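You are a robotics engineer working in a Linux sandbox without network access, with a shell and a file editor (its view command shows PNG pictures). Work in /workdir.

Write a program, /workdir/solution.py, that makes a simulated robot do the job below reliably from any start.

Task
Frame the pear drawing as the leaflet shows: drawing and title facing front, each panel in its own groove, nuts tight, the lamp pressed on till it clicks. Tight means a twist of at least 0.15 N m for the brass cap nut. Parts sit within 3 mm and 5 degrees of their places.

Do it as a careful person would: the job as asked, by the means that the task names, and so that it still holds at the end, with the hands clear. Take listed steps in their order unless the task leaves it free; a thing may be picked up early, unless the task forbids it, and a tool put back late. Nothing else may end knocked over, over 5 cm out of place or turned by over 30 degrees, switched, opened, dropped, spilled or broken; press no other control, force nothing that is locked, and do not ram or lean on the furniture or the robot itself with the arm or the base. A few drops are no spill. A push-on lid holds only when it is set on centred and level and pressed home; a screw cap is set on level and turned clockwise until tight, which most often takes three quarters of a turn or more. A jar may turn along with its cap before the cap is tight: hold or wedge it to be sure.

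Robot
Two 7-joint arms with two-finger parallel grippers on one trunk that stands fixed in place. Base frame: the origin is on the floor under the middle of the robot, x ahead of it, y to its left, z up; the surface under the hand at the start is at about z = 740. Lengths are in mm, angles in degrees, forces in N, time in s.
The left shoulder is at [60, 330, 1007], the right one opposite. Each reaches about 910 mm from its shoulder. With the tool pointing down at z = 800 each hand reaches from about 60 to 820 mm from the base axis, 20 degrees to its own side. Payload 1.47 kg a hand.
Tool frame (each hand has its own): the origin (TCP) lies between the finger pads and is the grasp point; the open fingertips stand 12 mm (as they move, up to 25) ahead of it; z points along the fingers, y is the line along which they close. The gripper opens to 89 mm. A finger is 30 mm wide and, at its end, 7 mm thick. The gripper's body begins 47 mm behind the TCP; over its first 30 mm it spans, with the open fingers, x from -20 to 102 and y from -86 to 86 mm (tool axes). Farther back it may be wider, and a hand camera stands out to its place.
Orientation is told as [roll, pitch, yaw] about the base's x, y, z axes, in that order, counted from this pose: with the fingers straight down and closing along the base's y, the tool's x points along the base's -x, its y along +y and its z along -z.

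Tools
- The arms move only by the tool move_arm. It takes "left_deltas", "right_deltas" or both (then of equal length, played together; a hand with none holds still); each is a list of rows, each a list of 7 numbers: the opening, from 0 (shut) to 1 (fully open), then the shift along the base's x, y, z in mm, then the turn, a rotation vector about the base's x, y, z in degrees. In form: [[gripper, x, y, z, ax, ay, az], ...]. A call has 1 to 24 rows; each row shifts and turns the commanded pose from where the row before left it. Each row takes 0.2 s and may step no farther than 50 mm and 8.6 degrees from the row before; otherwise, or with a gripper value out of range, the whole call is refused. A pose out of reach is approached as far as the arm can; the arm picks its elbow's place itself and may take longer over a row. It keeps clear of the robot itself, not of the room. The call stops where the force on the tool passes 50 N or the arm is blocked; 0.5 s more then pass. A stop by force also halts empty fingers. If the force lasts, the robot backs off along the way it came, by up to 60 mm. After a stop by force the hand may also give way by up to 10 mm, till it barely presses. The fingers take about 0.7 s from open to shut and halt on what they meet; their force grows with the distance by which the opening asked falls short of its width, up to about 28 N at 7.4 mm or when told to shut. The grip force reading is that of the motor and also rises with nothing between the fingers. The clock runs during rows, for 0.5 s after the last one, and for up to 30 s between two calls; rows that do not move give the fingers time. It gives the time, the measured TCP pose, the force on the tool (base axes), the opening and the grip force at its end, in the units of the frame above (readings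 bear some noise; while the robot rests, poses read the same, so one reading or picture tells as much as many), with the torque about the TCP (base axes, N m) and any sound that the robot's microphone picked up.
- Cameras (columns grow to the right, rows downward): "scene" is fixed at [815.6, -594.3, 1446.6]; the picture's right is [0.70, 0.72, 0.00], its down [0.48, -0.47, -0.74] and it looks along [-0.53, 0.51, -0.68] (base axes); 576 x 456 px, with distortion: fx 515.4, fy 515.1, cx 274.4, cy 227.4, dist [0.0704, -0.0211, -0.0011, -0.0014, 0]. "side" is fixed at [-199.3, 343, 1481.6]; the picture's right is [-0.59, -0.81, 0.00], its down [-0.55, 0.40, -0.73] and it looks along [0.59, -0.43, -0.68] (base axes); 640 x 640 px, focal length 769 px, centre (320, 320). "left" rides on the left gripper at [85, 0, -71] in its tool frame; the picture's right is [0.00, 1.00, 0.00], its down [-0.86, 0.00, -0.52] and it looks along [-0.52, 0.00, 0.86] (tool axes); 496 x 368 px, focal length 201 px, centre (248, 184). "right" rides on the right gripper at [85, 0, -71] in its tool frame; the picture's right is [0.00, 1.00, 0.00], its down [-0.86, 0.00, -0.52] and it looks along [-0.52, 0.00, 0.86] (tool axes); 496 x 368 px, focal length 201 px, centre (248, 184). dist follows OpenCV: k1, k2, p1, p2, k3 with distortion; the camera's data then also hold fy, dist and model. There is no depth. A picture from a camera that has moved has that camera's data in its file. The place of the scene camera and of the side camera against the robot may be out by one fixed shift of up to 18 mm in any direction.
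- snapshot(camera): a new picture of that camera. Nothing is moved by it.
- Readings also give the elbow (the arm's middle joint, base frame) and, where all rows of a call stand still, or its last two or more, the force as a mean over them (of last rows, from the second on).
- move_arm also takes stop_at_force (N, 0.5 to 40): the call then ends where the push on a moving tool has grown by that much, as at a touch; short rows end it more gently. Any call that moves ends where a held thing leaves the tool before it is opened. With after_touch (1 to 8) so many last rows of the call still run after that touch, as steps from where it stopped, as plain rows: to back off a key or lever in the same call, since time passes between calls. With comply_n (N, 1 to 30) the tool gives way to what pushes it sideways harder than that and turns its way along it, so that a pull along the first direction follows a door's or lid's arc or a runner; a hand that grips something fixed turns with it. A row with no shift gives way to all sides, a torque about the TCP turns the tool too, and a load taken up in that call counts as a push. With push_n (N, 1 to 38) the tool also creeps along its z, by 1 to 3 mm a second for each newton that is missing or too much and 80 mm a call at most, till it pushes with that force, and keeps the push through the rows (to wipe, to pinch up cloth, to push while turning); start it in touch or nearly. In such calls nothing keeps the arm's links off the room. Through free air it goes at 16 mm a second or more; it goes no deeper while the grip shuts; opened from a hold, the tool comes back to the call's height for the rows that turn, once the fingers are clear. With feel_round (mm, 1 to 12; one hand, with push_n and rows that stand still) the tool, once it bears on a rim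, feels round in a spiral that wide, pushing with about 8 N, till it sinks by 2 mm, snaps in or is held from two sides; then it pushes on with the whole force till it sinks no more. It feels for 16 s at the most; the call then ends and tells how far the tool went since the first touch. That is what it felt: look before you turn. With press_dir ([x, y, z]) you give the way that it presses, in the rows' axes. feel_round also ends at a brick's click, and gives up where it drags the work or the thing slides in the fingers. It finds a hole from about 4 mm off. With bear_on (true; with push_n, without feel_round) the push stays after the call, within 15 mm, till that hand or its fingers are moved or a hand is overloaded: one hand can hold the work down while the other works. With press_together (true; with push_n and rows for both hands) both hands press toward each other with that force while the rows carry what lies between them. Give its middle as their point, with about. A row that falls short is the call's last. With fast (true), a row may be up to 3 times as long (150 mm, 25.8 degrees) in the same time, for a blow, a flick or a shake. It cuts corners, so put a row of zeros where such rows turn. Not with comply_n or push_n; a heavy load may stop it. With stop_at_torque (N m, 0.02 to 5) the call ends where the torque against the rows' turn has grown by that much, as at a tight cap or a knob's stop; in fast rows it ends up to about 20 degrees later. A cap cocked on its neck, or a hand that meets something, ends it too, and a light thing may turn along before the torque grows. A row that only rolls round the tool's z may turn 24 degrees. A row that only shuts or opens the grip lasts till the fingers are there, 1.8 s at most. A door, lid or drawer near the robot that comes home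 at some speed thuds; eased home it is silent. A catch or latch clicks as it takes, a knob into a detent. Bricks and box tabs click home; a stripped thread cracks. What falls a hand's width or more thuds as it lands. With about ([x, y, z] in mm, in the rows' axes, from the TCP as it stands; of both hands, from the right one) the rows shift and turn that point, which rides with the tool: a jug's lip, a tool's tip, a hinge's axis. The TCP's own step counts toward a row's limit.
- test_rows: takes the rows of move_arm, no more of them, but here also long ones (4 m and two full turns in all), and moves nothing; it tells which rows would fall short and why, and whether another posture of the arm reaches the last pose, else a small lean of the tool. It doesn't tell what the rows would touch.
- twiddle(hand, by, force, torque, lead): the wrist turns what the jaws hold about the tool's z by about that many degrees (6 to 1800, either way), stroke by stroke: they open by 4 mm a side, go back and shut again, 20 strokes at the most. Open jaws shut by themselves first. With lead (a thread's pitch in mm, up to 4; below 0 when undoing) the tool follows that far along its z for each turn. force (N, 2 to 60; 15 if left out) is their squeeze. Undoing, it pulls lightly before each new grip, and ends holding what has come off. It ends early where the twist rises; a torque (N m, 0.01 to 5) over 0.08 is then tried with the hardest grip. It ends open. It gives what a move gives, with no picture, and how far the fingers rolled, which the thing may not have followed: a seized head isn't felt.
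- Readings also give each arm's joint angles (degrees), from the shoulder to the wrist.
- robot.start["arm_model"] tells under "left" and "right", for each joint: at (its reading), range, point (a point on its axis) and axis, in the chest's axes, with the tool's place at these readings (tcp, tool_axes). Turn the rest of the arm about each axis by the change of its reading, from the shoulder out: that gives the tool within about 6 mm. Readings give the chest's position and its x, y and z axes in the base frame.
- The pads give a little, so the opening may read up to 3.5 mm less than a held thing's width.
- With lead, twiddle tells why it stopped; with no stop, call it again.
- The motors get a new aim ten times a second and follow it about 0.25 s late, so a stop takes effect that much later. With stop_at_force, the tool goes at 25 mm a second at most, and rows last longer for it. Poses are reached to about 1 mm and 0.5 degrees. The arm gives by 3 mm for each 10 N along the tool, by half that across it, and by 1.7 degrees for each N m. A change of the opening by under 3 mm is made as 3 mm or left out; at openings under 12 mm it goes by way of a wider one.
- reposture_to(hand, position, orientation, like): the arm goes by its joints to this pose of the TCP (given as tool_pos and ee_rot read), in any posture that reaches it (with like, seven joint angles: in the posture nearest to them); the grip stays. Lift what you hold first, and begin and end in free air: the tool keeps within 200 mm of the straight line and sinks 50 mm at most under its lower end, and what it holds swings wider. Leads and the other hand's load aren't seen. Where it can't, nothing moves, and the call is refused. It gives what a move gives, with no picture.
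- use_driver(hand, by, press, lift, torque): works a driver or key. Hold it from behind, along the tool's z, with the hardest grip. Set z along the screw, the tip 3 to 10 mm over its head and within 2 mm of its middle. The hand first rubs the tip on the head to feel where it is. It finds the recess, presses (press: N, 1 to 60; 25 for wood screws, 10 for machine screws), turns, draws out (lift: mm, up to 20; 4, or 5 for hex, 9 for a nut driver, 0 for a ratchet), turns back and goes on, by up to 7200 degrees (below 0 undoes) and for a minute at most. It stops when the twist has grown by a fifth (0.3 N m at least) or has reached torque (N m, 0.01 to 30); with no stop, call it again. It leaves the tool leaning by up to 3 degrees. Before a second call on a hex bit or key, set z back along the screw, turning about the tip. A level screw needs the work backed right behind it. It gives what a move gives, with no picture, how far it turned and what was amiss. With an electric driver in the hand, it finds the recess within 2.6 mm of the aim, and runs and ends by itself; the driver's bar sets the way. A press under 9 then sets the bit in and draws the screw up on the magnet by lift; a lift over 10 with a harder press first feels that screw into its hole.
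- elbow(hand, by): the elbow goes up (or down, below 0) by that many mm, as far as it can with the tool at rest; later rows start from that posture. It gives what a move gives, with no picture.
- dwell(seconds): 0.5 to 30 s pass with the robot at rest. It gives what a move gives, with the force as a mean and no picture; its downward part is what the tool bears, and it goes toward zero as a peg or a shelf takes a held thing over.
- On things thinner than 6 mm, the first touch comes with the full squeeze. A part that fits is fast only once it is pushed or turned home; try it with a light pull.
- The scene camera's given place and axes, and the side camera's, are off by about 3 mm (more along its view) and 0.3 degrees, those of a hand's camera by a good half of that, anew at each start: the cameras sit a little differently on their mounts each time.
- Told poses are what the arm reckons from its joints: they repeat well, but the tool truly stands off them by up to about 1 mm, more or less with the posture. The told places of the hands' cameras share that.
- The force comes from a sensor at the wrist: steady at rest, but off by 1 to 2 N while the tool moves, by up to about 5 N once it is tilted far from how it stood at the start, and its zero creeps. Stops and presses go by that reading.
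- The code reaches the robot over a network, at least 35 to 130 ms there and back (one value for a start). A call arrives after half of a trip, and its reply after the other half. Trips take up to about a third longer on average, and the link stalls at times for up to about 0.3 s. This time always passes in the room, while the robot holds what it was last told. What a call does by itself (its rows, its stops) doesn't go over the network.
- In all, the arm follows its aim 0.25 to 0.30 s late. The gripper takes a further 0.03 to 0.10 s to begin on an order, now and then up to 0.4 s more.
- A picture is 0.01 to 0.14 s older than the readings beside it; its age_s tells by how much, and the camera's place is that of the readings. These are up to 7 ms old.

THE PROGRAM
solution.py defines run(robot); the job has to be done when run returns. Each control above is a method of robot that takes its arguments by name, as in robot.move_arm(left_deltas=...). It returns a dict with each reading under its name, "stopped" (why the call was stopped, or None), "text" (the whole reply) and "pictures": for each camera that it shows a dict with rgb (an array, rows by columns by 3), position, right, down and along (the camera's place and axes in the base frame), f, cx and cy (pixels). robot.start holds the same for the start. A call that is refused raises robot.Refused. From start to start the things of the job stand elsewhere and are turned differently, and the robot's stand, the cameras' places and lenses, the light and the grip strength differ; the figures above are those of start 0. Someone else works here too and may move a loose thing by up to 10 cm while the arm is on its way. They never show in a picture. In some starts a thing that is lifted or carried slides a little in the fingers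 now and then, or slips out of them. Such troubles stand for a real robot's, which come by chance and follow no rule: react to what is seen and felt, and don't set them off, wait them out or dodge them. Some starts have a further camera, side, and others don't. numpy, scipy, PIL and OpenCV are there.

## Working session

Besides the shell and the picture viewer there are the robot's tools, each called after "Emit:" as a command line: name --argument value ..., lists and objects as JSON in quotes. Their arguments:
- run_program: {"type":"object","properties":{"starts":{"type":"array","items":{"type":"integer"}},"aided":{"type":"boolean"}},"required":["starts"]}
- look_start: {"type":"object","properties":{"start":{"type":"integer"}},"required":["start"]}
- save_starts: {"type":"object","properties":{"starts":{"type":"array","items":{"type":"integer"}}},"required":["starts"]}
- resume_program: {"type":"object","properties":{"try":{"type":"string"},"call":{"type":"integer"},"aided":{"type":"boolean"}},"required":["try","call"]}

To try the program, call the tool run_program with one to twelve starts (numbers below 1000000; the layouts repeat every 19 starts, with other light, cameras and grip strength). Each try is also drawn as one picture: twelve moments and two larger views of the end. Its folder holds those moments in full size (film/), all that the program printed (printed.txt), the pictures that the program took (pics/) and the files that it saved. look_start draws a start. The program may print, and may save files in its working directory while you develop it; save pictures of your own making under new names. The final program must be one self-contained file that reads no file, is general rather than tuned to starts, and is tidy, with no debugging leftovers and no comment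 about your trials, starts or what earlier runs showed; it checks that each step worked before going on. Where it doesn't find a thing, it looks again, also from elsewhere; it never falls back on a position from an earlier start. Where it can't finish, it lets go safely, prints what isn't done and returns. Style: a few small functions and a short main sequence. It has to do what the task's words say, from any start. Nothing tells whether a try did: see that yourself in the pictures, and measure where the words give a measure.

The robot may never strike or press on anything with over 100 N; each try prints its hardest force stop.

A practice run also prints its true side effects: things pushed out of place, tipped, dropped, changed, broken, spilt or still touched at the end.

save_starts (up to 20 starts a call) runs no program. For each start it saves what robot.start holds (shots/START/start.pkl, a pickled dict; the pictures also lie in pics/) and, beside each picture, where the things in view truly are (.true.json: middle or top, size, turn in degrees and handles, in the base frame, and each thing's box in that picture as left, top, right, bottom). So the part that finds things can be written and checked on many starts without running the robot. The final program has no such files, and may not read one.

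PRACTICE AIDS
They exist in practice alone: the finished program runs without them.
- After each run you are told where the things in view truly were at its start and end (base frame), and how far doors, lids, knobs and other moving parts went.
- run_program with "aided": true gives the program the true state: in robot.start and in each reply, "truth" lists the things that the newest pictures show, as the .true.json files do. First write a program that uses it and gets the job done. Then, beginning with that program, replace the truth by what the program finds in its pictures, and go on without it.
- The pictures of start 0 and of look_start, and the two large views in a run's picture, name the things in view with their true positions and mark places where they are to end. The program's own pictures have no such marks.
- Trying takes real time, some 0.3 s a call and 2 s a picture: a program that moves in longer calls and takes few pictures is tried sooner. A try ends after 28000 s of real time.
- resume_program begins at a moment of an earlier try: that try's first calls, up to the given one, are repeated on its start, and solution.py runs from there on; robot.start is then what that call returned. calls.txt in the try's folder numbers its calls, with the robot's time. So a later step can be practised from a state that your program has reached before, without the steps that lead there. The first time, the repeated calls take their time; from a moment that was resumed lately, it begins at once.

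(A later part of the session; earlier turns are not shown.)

```bash
cd /workdir; wc -l src/*.py; cat src/a_geom.py src/b_kit.py
```

```text
  205 src/a_geom.py
   87 src/b_kit.py
  295 src/c_vision.py
   91 src/d_arm.py
  168 src/e_hand.py
  124 src/f_scene.py
  970 total
"""Frames the pear drawing: plinth, rail, posts, four panels, top rail, nuts, lamp arm, lamp, title.

Each part is found in the hand cameras' pictures by its known shape, gripped where the hand is free
both at its start and at its place, measured again in the fingers, and then felt into its seat.
Lengths are in mm, angles in degrees; poses are 4 x 4 matrices in the base frame.
"""
import functools
import itertools
from dataclasses import dataclass

import cv2
import numpy as np
from scipy.spatial.transform import Rotation


class Trouble(Exception):
    """A step did not go as it should."""


# ---------------------------------------------------------------- poses

X, Y, Z = np.eye(3)
inv = np.linalg.inv


def pose(p=(0, 0, 0), turn=(0, 0, 0)):
    """The pose at p, turned by a rotation vector or matrix."""
    T = np.eye(4)
    turn = np.asarray(turn, float)
    T[:3, :3] = turn if turn.ndim == 2 else cv2.Rodrigues(np.radians(turn))[0]
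    T[:3, 3] = p
    return T


def aimed(p, z, y):
    """The pose at p with this z axis, and its y axis as near to y as it can be."""
    z = unit(np.asarray(z, float))
    x = unit(np.cross(y, z))
    return pose(p, np.c_[x, np.cross(z, x), z])


def apply(T, points):
    points = np.asarray(points, float) @ np.swapaxes(T[..., :3, :3], -1, -2)
    return points + (T[:3, 3] if T.ndim == 2 else T[..., None, :3, 3])


def gap(A, B):
    """Shift and turn, in the base's axes, that lead from A to B."""
    turn = Rotation.from_matrix(B[..., :3, :3] @ np.swapaxes(A[..., :3, :3], -1, -2))
    return B[..., :3, 3] - A[..., :3, 3], turn.as_rotvec(degrees=True)


def norm(v):
    return np.linalg.norm(v, axis=-1)


def unit(v):
    return v / (norm(v)[..., None] + 1e-9)


def angle(a, b):
    return np.degrees(np.arccos(np.clip((unit(a) * unit(b)).sum(-1), -1, 1)))


# ---------------------------------------------------------------- boxes, as matrices that map the cube [-1, 1]^3

CUBE = np.array(list(itertools.product((-1, 1), repeat=3)), float)
SIDE_PAIRS = np.array(list(itertools.combinations(range(6), 2))).T
NO_BOXES = np.zeros((0, 4, 4))


def span(middle, width):
    return middle - width / 2, middle + width / 2


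def box(x, y, z):
    """Each argument is a span, or a width about zero."""
    lo, hi = np.array([span(0, a) if np.isscalar(a) else a for a in (x, y, z)], float).T
    return pose((lo + hi) / 2, np.diag(np.abs(hi - lo) / 2))


def grown(boxes, by):
    boxes = np.array(boxes)
    boxes[..., :3, :3] *= 1 + by / np.linalg.norm(boxes[..., :3, :3], axis=-2, keepdims=True)
    return boxes


def separation(sets, boxes, reach=40.0):
    """For each set of boxes (n x m), its distance from the other boxes: below 0 inside, at most reach."""
    spread = np.abs(sets[:, :, None, :3, :3]).sum(-1) + np.abs(boxes[:, :3, :3]).sum(-1) + reach
    n, m, k = np.nonzero((np.abs(sets[:, :, None, :3, 3] - boxes[:, :3, 3]) < spread).all(-1))
    a, b = sets[n, m, :3], boxes[k, :3]
    sides = np.concatenate([a[..., :3], b[..., :3]], 2)
    axes = unit(np.cross(sides[..., SIDE_PAIRS[0]], sides[..., SIDE_PAIRS[1]], axis=1).transpose(0, 2, 1) + 1e-3)
    gaps = np.abs(axes @ (a - b)[..., 3:])[..., 0] - np.abs(axes @ sides).sum(2)
    least = np.full(len(sets), reach)
    np.minimum.at(least, n, gaps.max(1, initial=-1e9))
    return least


def in_boxes(points, boxes):
    """The points in the coordinates of each box (boxes x 3 x points)."""
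    return (inv(boxes) @ np.c_[points, np.ones(len(points))].T)[:, :3]


def within(points, boxes):
    return (np.abs(in_boxes(points, boxes)) < 1).all(1).any(0)


def first_hit(eye, points, boxes):
    """The share of the way from eye to each point at which a box is met (inf where none is)."""
    local = in_boxes(np.vstack([points, eye]), boxes).astype(np.float32)
    start, ray = local[..., -1:], local[..., :-1] - local[..., -1:]
    ray[ray == 0] = 1e-9
    middle, half = -start / ray, np.abs(1 / ray)
    enter, leave = (middle - half).max(1), (middle + half).min(1)
    return np.where((enter < leave) & (leave > 0), enter, np.inf).min(0, initial=np.inf)


def hidden(points, eye, boxes):
    return first_hit(eye, points, boxes) < 1


def box_edges(b):
    pairs = [(p, q) for p, q in itertools.combinations(CUBE, 2) if np.count_nonzero(p - q) == 1]
    return list(apply(b, pairs))


def rim(x, y, z):
    """The four edges of a level rectangle."""
    return [edge for edge in box_edges(box(x, y, (z - 1, z))) if edge[:, 2].min() > z - 0.5]


def circle(x, y, z, radius, sides=16):
    a = np.linspace(0, 2 * np.pi, sides, endpoint=False)
    return np.c_[x + radius * np.cos(a), y + radius * np.sin(a), np.full(sides, z)]


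def loop(points):
    return list(np.stack([points, np.roll(points, 1, 0)], 1))


def turned(x, y, profile):
    """Points on an upright turned body; the profile lists (radius, z)."""
    return np.vstack([circle(x, y, z, radius, 24) for radius, z in profile])


def dotted(lines, spacing):
    """Points spaced along the lines, and the lines' directions there."""
    lines = np.reshape(lines, (-1, 2, 3))
    along = lines[:, 1] - lines[:, 0]
    counts = np.maximum(1, norm(along) // spacing).astype(int)
    k = np.repeat(np.arange(len(lines)), counts)
    share = (np.arange(len(k)) - np.repeat(np.cumsum(counts) - counts, counts) + 1) / (counts[k] + 1)
    return lines[k, 0] + share[:, None] * along[k], unit(along[k])


class Shape:
    """Boxes, further lines drawn on them, and round bodies; a colour for each box and body."""

    def __init__(self, boxes, lines=(), rounds=(), colours=0, spacing=3.0):
        self.rounds, self.spacing = rounds, spacing
        self.blocks = np.reshape(boxes, (-1, 4, 4))
        self.boxes = np.array(list(boxes) + [box(*zip(r.min(0), r.max(0))) for r in rounds])
        self.corners = np.vstack([apply(b, CUBE) for b in self.boxes])
        self.middle = self.boxes[0, :3, 3]
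        self.dots = dotted([edge for b in boxes for edge in box_edges(b)] + list(lines), spacing)
        self.colours = np.broadcast_to(colours, len(self.boxes))
        self.size = np.ptp(self.corners, axis=0)
        cores = [b @ np.diag([*np.maximum(0.3, 1 - 3 / norm(b[:3, :3].T)), 1]) for b in self.boxes]
        spots = [dotted(box_edges(b) if k == 0 else apply(b, [CUBE[:4], CUBE[:3:-1]]).swapaxes(0, 1), self.size.max() / 9)[0]
                 for k, b in enumerate(cores)]
        spots[0] = np.vstack([spots[0], apply(cores[0], CUBE)])
        self.beyond = apply(grown(self.boxes[0], 6), np.vstack([CUBE, dotted(box_edges(pose()), 0.6)[0]]))
        self.spots, self.spot_colours = np.vstack(spots), np.repeat(self.colours, [len(s) for s in spots])

    def outline(self, eye):
        """Points on the edges that show from eye, and the edges' directions."""
        lines = []
        for points in self.rounds:
            seen = apply(inv(aimed(eye, points.mean(0) - eye, (0.3, 0.5, 0.7))), points)
            hull = cv2.convexHull((1000 * seen[:, :2] / seen[:, 2:]).astype(np.float32), returnPoints=False)
            lines += loop(points[hull[:, 0]])
        points, along = map(np.vstack, zip(self.dots, dotted(lines, self.spacing)))
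        seen = ~hidden(points, eye, grown(self.blocks, -0.15))
        return points[seen], along[seen]


class Thing:
    """A shape with a name, a pose (None while it isn't known) and the seat that it has been put in."""

    def __init__(self, name, shape, at=None):
        self.name, self.shape, self.pose, self.seat = name, shape, at, None

    @property
    def boxes(self):
        return self.pose @ self.shape.boxes

    @property
    def middle(self):
        return apply(self.pose, self.shape.middle)


def boxes_of(things):
    return np.vstack([NO_BOXES] + [thing.boxes for thing in things if thing.pose is not None])


# ---------------------------------------------------------------- the kit's shapes

WALNUT, BRASS, PAPER, BLUE, BROWN, GREEN = range(6)

# The plinth's frame (middle of its underside, x toward the back) is the frame of the whole board.
DOWELS = [turned(5, y, [(4, 22), (4, 31)]) for y in (-60, 60)]
PLINTH = Shape([box(90, 270, (0, 22))], rim(span(5, 28), span(106, 14), 22) + rim(span(5, 28), span(-106, 14), 22)
               + rim(span(-31, 4), 61, 22), DOWELS, [WALNUT, BRASS, BRASS])
MAT = Shape([box((-185, 115), 800, (-6, 0))], spacing=6)
TABLE = box((-500, 700), 1800, (-100, -6))
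WALLS = np.array([box(3000, (-800, -685), (0, 1500)), box((585, 700), 3000, (0, 1500)), box((100, 700), (700, 1200), (0, 250))])
RACK_SLOTS = (70, 25, -20, -65)
HOLDERS = Shape([box((-76, 81), span(285, 140), (0, 30)), box(span(-140, 20), span(290, 80), (0, 12)),
                 box(span(65, 49), span(-245, 116), (0, 19)), box(span(75, 28), span(-355, 28), (0, 30))])
LEAFLET = Shape([pose((-96, 0, 4), (0, 30, 0)) @ box((0, 2), 420, (0, 296)), box(194, 420, (0, 3))],
                colours=PAPER, spacing=8)

SHORT_RAIL = Shape([box(40, 189, (0, 16))], loop(circle(0, 60, 16, 4.3, 8)) + loop(circle(0, -60, 16, 4.3, 8)))
LONG_RAIL = Shape([box(40, 248, (0, 16)), box(18, 18, (16, 42))],
                  loop(circle(0, 106, 16, 3.2, 8)) + loop(circle(0, -106, 16, 3.2, 8)), colours=[WALNUT, BRASS])
# A post stands on its tenon, with its grooves toward +y.
GROOVES = (11.25, 3.75, -3.75, -11.25)
POST = Shape([box(40, 22, (14, 179)), box(27.4, 13.4, (0, 14))], rounds=[turned(0, 0, [(2.5, 179), (2.5, 206)])],
             colours=[WALNUT, WALNUT, BRASS])
PANEL = Shape([box(3, 200, (0, 148))])
NUT = Shape([], rounds=[turned(0, 0, [(11.8, 0), (11.8, 9), (9.5, 14.5), (6, 18.3), (2, 20)])], colours=BRASS, spacing=1.5)
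LAMP_ARM = Shape([box((-45, 6), 12, (37, 49)), box(8, 8, (0, 37)), box(span(-39, 6), 6, (49, 57))], colours=BRASS, spacing=1.5)
LAMP = Shape([box(22, 110, (0, 16))], colours=BRASS, spacing=2)
TITLE = Shape([box(3, 60, (0, 26))], colours=BRASS, spacing=1.5)

PANELS = ("backing board", "pear drawing", "window mount", "clear pane")
PARTS = [("short rail", SHORT_RAIL), ("post", POST), ("post", POST), ("long rail", LONG_RAIL), ("nut", NUT), ("nut", NUT),
         ("lamp arm", LAMP_ARM), ("lamp", LAMP), ("title", TITLE)] + [(name, PANEL) for name in PANELS]
HOMES = {"lamp arm": pose((75, -355, 3)), "title": pose((-140, 290, 4))}


@dataclass(eq=False)
class Seat:
    """Where a part goes, in the plinth's frame."""
    name: str
    at: tuple
    depth: float  # how far the part goes in from where it would first meet a rim
    on: str  # what it goes into
    turns: tuple = (0,)  # the turns about z at which it fits
    gap: float = 0  # how far above the seat the fingers let go
    top: tuple = (0, 0, 0)  # where it is pressed, in its own frame

    def poses(self, plinth):
        return [plinth @ pose(self.at, turn * Z) for turn in self.turns]


# The leaflet's steps; the seats within one step may be filled in any order.
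STEPS = [[Seat("short rail", (5, 0, 22), 10, "plinth", (0, 180), top=(0, 0, 16))],
         [Seat("post", (5, y, 8), 14, "plinth", (turn,), top=(0, 0, 206)) for y, turn in ((-106, 0), (106, 180))],
         *[[Seat(name, (5 + x, 0, 38), 149, "post", gap=20, top=(0, 0, 148))] for name, x in zip(PANELS, GROOVES)],
         [Seat("long rail", (5, 0, 187), 27, "post", (0, 180), top=(0, 0, 42))],
         [Seat("nut", (5, y, 203), 11, "post", tuple(range(0, 360, 30)), gap=6) for y in (-106, 106)],
         [Seat("lamp arm", (5, 0, 203), 26, "long rail", top=(0, 0, 49))],
         [Seat("lamp", (-34, 0, 252), 8, "lamp arm", (0, 180), top=(0, 0, 16))],
         [Seat("title", (-31, 0, 14), 8, "plinth", top=(0, 0, 26))]]


# ---------------------------------------------------------------- the hand's shape (tool frame)

FULL_OPENING = 88.7
CAMERA = aimed((85, 0, -71), (-0.515, 0, 0.857), (-0.857, 0, -0.515))
CAMERA_BOXES = np.array([box((68, 110), 36, (-112, -62)), box((36, 72), 18, (-140, -96))])


def fingertip(width):
    """How far the fingertips stand ahead of the TCP."""
    return np.sqrt(55 ** 2 - (width / 2 - 9) ** 2) - 30


def gripper_boxes(width):
    w, tip = width / 2, fingertip(width)
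    finger = [box(30, (w, w + 7), (tip - 38, tip)), box(18, (w + 7, w + 12), (tip - 38, tip - 7)),
              box(34, (w + 2, w + 23), (tip - 54, tip - 36)), box(30, (w + 5, w + 34), (tip - 68, tip - 52)),
              box(24, (w + 10, w / 2 + 64), (-92, tip - 66))]
    body = [box(54, 104, (-90, -47)), box(76, 104, (-150, -90)), box((-58, -30), 34, (-130, -88))]
    return np.concatenate([finger, np.diag([1, -1, 1, 1]) @ finger, body])


def hand_boxes(width):
    return np.concatenate([gripper_boxes(width), CAMERA_BOXES])
```

```bash
cd /workdir; cat src/c_vision.py
```

```text
# ---------------------------------------------------------------- fitting shapes to pictures

def ramp(value, low, high):
    return np.clip((value - low) / (high - low), 0, 1)


def tints(image):
    """How much each pixel looks like each of the colours; the gripper's body tells what is white."""
    logs = np.log(image + 8)
    logs = logs - logs[..., 1:2]
    red, _, blue = np.moveaxis(logs - np.median(logs[-12:-2, 180:320], (0, 1)), -1, 0)
    dark = np.log(178 / (image[..., 1] + 8))
    walnut = ramp(red + 0.6 * blue + 0.15 * dark, 0.06, 0.14) * ramp(red, 0.06, 0.14)
    brass = ramp(-blue - 1.2 * np.maximum(0, red - 0.1), 0.36, 0.5) * ramp(red, -0.2, -0.1)
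    glint = 0.7 * ramp(image[..., :2].min(-1), 235, 248)
    paper = ramp(np.hypot(red, blue), 0.16, 0.1) * ramp(dark, 0.5, 0.3)
    brown = ramp(red, 0.12, 0.18) * ramp(blue, -0.15, -0.25)
    return np.dstack([walnut, np.maximum(brass, glint), paper, ramp(blue, 0.04, 0.1), brown, ramp(red, -0.15, -0.3)]).astype(np.float32)


class View:
    """A picture of a hand's camera. Its pose is the told one, put right by the hand's mount."""

    def __init__(self, picture, hand, robot_boxes):
        axes = np.c_[picture["right"], picture["down"], picture["along"]]
        self.told = pose(picture["position"], Rotation.from_matrix(axes).as_matrix())
        self.hand, self.robot_boxes = hand, robot_boxes
        self.f, self.centre = picture["f"], np.array([picture["cx"], picture["cy"]]) - 0.5
        self.image = cv2.GaussianBlur(picture["rgb"].astype(np.float32), (0, 0), 0.6)
        self.tints = tints(self.image)
        self.size = np.array(self.image.shape[1::-1])

    @property
    def pose(self):
        return self.told @ self.hand.mount

    @property
    def eye(self):
        return self.pose[:3, 3]

    def project(self, points):
        T = self.pose
        p = (points - T[:3, 3]) @ T[:3, :3]
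        return self.centre + self.f * p[..., :2] / np.maximum(p[..., 2:], 1e-3)

    def inside(self, pixels):
        return ((pixels > 3) & (pixels < self.size - 4)).all(-1)

    def shows(self, points, blockers=NO_BOXES):
        return self.inside(self.project(points)) & ~hidden(points, self.eye, np.vstack([self.robot_boxes, blockers]))

    def sample(self, image, points):
        """The image's values at these points."""
        column, row = np.moveaxis(np.clip(self.project(points) + 0.5, 0, self.size - 1).astype(int), -1, 0)
        return image[row, column]

    def depth(self, boxes):
        """For each pixel, how far ahead the nearest box lies (inf where there is none)."""
        pixels = np.stack(np.meshgrid(np.arange(0.5, self.size[0], 2), np.arange(0.5, self.size[1], 2)), -1).reshape(-1, 2)
        ahead = apply(self.pose, np.c_[(pixels - self.centre) / self.f * 100, np.full(len(pixels), 100)])
        coarse = 100 * first_hit(self.eye, ahead, boxes).reshape(self.size[::-1] // 2)
        return coarse.repeat(2, 0).repeat(2, 1)

    def edges(self, shape, T, blockers=NO_BOXES):
        """The shape's edge points that show here (base frame), their pixels, and the edges' normals.

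        Edges that run close inside the silhouette are left out: the picture can't tell them from it."""
        points, along = shape.outline(apply(inv(T), self.eye))
        points, along = apply(T, points), along @ T[:3, :3].T
        ok = self.shows(points, blockers)
        points, along = points[ok], along[ok]
        rays = points - self.eye
        aside = unit(np.cross(rays, along)) * norm(rays)[:, None] / self.f
        beside = points + np.reshape([0.2, -0.2, 2.2, -2.2], (4, 1, 1)) * aside
        covered = first_hit(self.eye, beside.reshape(-1, 3), T @ shape.blocks).reshape(2, 2, -1) < np.inf
        ok = covered[1].all(0) | ~covered[0].all(0)
        pixels = self.project(points[ok])
        tangent = unit(self.project(points[ok] + along[ok]) - pixels)
        return points[ok], pixels, tangent[:, ::-1] * (1, -1)

    def steps(self, pixels, normals, reach):
        """How far along each normal the picture's nearest clear edge lies, and a weight for its contrast."""
        if not len(pixels):
            return np.zeros(0), np.zeros(0)
        at = np.arange(-reach - 1.5, reach + 1.6, 0.5)
        line = pixels[:, None] + at[:, None] * normals[:, None]
        tangent = normals[:, None, ::-1] * (1, -1)
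        colour = sum(cv2.remap(self.image, (line + k * tangent).astype(np.float32), None, cv2.INTER_LINEAR,
                               borderMode=cv2.BORDER_REPLICATE) for k in (-1.2, 0, 1.2)) / 3
        slope = norm(colour[:, 2:] - colour[:, :-2]) / np.sqrt(colour[:, 1:-1].mean(2) / 100 + 0.1)
        before, here, after, at = slope[:, :-2], slope[:, 1:-1], slope[:, 2:], at[2:-2]
        peak = (here >= before) & (here >= after)
        best = np.arange(len(here)), np.argmax(peak * np.sqrt(here) * np.exp(-(at / reach) ** 2), 1)
        a, b, c = before[best], here[best], after[best]
        offset = at[best[1]] + np.clip(0.25 * (a - c) / np.minimum(a - 2 * b + c, -1e-6), -0.5, 0.5)
        return offset, peak[best] * np.clip((b - 3) / 10, 0, 1)

    def pull(self, points, normals):
        """How the pixels move along the normals as the points move (per mm, base axes)."""
        R = self.pose[:3, :3]
        p = (points - self.eye) @ R
        return self.f / p[:, 2:] * np.c_[normals, -(normals * p[:, :2]).sum(1) / p[:, 2]] @ R.T


def twist_rows(points, pull, frame):
    """The pulls per mm of shift and per degree of turn, in the axes of frame and about its origin."""
    R = frame[:3, :3]
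    return np.c_[pull @ R, np.radians(np.cross(points - frame[:3, 3], pull) @ R)]


def robust_step(rows, offsets, weights, reach, sigma, so_far):
    """The least-squares step that closes the offsets, outliers faded, with a prior of sigma on the total."""
    step, stiffness = np.zeros(rows.shape[1]), np.asarray(sigma, float) ** -2.0
    for spread in (0.8, 0.5, 0.35, 0.25, 0.25):
        w = weights / (1 + ((offsets - rows @ step) / (spread * reach)) ** 2) ** 2 / (0.6 * reach) ** 2
        step = np.linalg.solve(rows.T @ (rows * w[:, None]) + np.diag(stiffness),
                               rows.T @ (w * offsets) - stiffness * so_far)
    return step


def fit(jobs, views, blockers=NO_BOXES, reaches=(5, 3, 2, 1.5, 1.5), slack=0.1, mounts=False):
    """The poses at which the shapes' edges lie on those of the pictures.

    A job is (shape, pose, sigma, frame): sigma tells how far the shape may shift and turn in that frame.
    Each camera may stand off by slack; with mounts, how the cameras sit on the hands is found as well."""
    hands = list(dict.fromkeys(view.hand for view in views)) if mounts else []
    sigma = np.concatenate([job[2] for job in jobs] + [[1.5] * 3 + [0.2] * 3] * len(hands) + [[slack] * 3] * len(views))
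    total, poses = np.zeros(len(sigma)), [job[1] for job in jobs]
    for reach in reaches:
        for k, hand in enumerate(hands, len(jobs)):
            hand.mount = pose(*total[6 * k:6 * k + 6].reshape(2, 3))
        found = []
        for (j, (shape, _, _, frame)), (k, view) in itertools.product(enumerate(jobs), enumerate(views)):
            own = slice(len(sigma) - 3 * k - 3, len(sigma) - 3 * k)
            others = [T @ job[0].boxes for i, (job, T) in enumerate(zip(jobs, poses)) if i != j]
            before = grown(np.vstack([blockers] + others), -0.3)
            points, pixels, normals = view.edges(shape, pose(total[own]) @ poses[j], before)
            pull, rows = view.pull(points, normals), np.zeros((len(points), len(sigma)))
            rows[:, 6 * j:6 * j + 6], rows[:, own] = twist_rows(points, pull, frame), pull
            if mounts:
                mount = 6 * (len(jobs) + hands.index(view.hand))
                rows[:, mount:mount + 6] = -twist_rows(points, pull, view.pose)
            found.append((rows, *view.steps(pixels, normals, reach)))
        total += robust_step(*map(np.concatenate, zip(*found)), reach, sigma, total)
        poses = [frame @ pose(*total[6 * j:6 * j + 6].reshape(2, 3)) @ inv(frame) @ T
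                 for j, (_, T, _, frame) in enumerate(jobs)]
    return poses


def fit_one(shape, T, sigma, views, blockers=NO_BOXES, reaches=(5, 3, 2, 1.5)):
    """As fit, for one shape that may shift and turn in the base's axes."""
    return fit([(shape, T, sigma, pose(apply(T, shape.middle)))], views, blockers, reaches)[0]


def support(shape, T, views, blockers=NO_BOXES):
    """The share of the shape's visible edge points that lie on an edge of the pictures."""
    hits = []
    for view in views:
        offset, weight = view.steps(*view.edges(shape, T, blockers)[1:], 1.5)
        hits.append(weight * np.exp(-(offset / 0.9) ** 2))
    hits = np.concatenate(hits)
    return hits.sum() / (len(hits) + 10)


# ---------------------------------------------------------------- finding shapes by their colours

CUBE_TURNS = np.array([pose(turn=R) for R in Rotation.create_group("O").as_matrix()])


class Evidence:
    """What the pictures say of a point: near 1 where all show the colour there, below 0 where they don't."""

    def __init__(self, views, known):
        self.views = views
        self.depths = [view.depth(view.robot_boxes) for view in views]
        self.maps = []
        sheets = boxes_of(thing for thing in known if thing.shape is LEAFLET)
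        for view in views:
            glint = view.tints[..., PAPER] * (view.depth(sheets) == np.inf)
            doubt = np.maximum(glint, ramp(view.image[..., 1], 70, 45))[..., None]
            votes = (view.tints - 1.5 * (1 - view.tints) * (1 - doubt))[..., :4].copy()
            self.maps.append(cv2.GaussianBlur(cv2.dilate(cv2.medianBlur(votes, 3), None), (0, 0), 1))
        for thing in known:
            self.explain(thing)

    def explain(self, thing):
        """From now on the thing hides what is behind it, and its own colour counts for little."""
        for view, depth, votes in zip(self.views, self.depths, self.maps):
            for b, colour in zip(grown(thing.boxes, 2), thing.shape.colours):
                own = view.depth([b])
                np.minimum(depth, own + 3, out=depth)
                np.minimum(votes[..., colour], 0.1, out=votes[..., colour], where=own < np.inf)

    def __call__(self, points, colours):
        total, count = 0, 0.7
        for view, depth, votes in zip(self.views, self.depths, self.maps):
            T = view.pose.astype(np.float32)
            p = (points.astype(np.float32) - T[:3, 3]) @ T[:3, :3]
            scale = view.f / np.maximum(p[..., 2], 1)
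            column, row = [np.clip(p[..., k] * scale + view.centre[k] + 0.5, 0, view.size[k] - 1).astype(int) for k in (0, 1)]
            shows = (column % (view.size[0] - 1) > 0) & (row % (view.size[1] - 1) > 0) & (p[..., 2] < depth[row, column])
            total, count = total + shows * votes[row, column, colours], count + shows
        return total / count

    def score(self, shape, poses):
        """How well the shape's colours show within it, and not beyond."""
        votes = self(apply(poses, np.vstack([shape.spots, shape.beyond])), np.r_[shape.spot_colours, [shape.colours[0]] * len(shape.beyond)])
        return votes[..., :len(shape.spots)].mean(-1) - 0.3 * np.maximum(votes[..., len(shape.spots):], -0.5).mean(-1)


def grooviness(T, views, blockers):
    """Above 0 where a post's +y face shows grooves, below 0 where it shows none, 0 where it isn't seen."""
    marks = np.array([[(x + dx, 11, z) for dx in (-3.75, 0, 3.75)] for x in GROOVES for z in range(25, 170, 10)])
    total, weight = 0, 0.3
    for view in views:
        points = apply(T, marks[:, 1] + (0, 0.5, 0))
        rays = view.eye - points
        sharp = unit(rays) @ T[:3, 1] * view.f / norm(rays) * view.shows(points, blockers)
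        share = ramp(sharp, 0.3, 0.6) / len(points)
        shade = np.log(8 + cv2.remap(view.image[..., 0], view.project(apply(T, marks)).astype(np.float32), None, cv2.INTER_LINEAR))
        total, weight = total + share @ (shade @ (0.5, -1, 0.5)), weight + share.sum()
    return np.clip((total - 0.03 * (weight - 0.3)) / weight, -0.05, 0.05) * 20


def climb(score, poses, shift, turn, random):
    """The poses, made better by ever smaller random steps; the worse ones of each place are dropped on the way."""
    scores = score(poses)
    for size in np.geomspace(1, 0.15, 28):
        order = np.argsort(-scores)
        cells = (poses[order, :3, 3] // 50) @ (1, 100, 10000)
        crowd = np.tril(cells[:, None] == cells, -1).sum(1)
        keep = order[np.argsort(0.04 * crowd - scores[order])[:int(40 + 400 * size ** 3)]]
        poses, scores = poses[keep], scores[keep]
        steps = random.normal(size=((2 if size > 0.5 else 8) * len(keep), 6))
        steps *= size * (random.random(steps.shape) < 0.4)
        moves = np.tile(np.eye(4), (len(steps), 1, 1))
        moves[:, :3, 3], moves[:, :3, :3] = shift * steps[:, :3], Rotation.from_rotvec(turn * steps[:, 3:], degrees=True).as_matrix()
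        tries = poses @ moves.reshape(-1, *poses.shape)
        tries, tried = np.vstack([poses[None], tries]), np.vstack([scores, score(tries)])
        best = tried.argmax(0), np.arange(len(poses))
        poses, scores = tries[best], tried[best]
    return poses[np.argsort(-scores)]


def distinct(poses, apart, most):
    """The first few of the poses that lie apart from each other."""
    kept = []
    for T in poses:
        if len(kept) < most and all(norm(T[:3, 3] - K[:3, 3]) > apart for K in kept):
            kept.append(T)
    return np.array(kept)


def likeliness(shape, poses, evidence, floor):
    """The evidence for each pose, with a liking for upright ones and none for those sunk into the table."""
    sunk = np.maximum(0, floor - apply(poses, shape.corners)[..., 2].min(-1))
    return evidence.score(shape, poses) - 0.03 * sunk + 0.12 * ramp(poses[..., 2, 2], 0.8, 0.95)


def best_fit(shape, poses, evidence, floor, blockers, reaches):
    """The best of the fits that begin at these poses, and its merit: about 1 for a true one."""
    found = []
    for T in poses:
        T = fit_one(shape, T, [4] * 3 + [1e-3 if shape is NUT else 6] * 3, evidence.views, blockers, reaches)
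        merit = 0.5 * likeliness(shape, T, evidence, floor) + support(shape, T, evidence.views, blockers)
        found.append((merit + (0.1 * grooviness(T, evidence.views, blockers) if shape is POST else 0), T))
    return max(found, key=lambda option: option[0])


def hunt(shape, evidence, points, floor, blockers):
    """The shape's best pose among the points of its colour, after its merit."""
    random, lengthwise = np.random.default_rng(0), np.eye(3)[shape.size.argmax()]
    votes = evidence(points, shape.colours[0])
    points, weights = points[votes > 0.3], votes[votes > 0.3] ** 2
    if len(points) < 2:
        return 0, None
    first, second = points[random.choice(len(points), (2, 40000), p=weights / weights.sum())]
    near = np.abs(norm(second - first) / shape.size.max() - 0.6) < 0.35
    seeds, back = np.array([pose(p) for p in first[:300]]), pose(-shape.middle)
    if shape is not NUT and near.any():
        turns = CUBE_TURNS[np.abs(CUBE_TURNS[:, 2, :3] @ lengthwise) > 0.5]
        seeds = np.array([aimed((a + b) / 2, b - a, Z + 0.01) for a, b in zip(first[near][:1000], second[near])])
        seeds = (seeds[:, None] @ turns[random.integers(8, size=(len(seeds), 3))]).reshape(-1, 4, 4)
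    rough = climb(lambda poses: likeliness(shape, poses @ back, evidence, floor), seeds,
                  shape.size.max() / 14 + 2, 18 * (shape is not NUT), random)
    merit, T = best_fit(shape, distinct(rough, 12, 7) @ back, evidence, floor, blockers, (5, 3, 1.5))
    rolls = np.array([inv(back) @ pose(turn=flip * np.roll(lengthwise, 1)) @ pose(turn=roll * lengthwise) @ back
                      for roll in range(0, 360, 30) for flip in (0, 180)])
    for _ in range(2 * (shape is not NUT)):
        before, (merit, T) = merit, best_fit(shape, T @ rolls, evidence, floor, blockers, (4, 2, 1.5))
        if merit > max(1, before - 0.02) and merit < before + 0.1:
            break
    return best_fit(shape, [T], evidence, floor, blockers, (2, 1.5))
```

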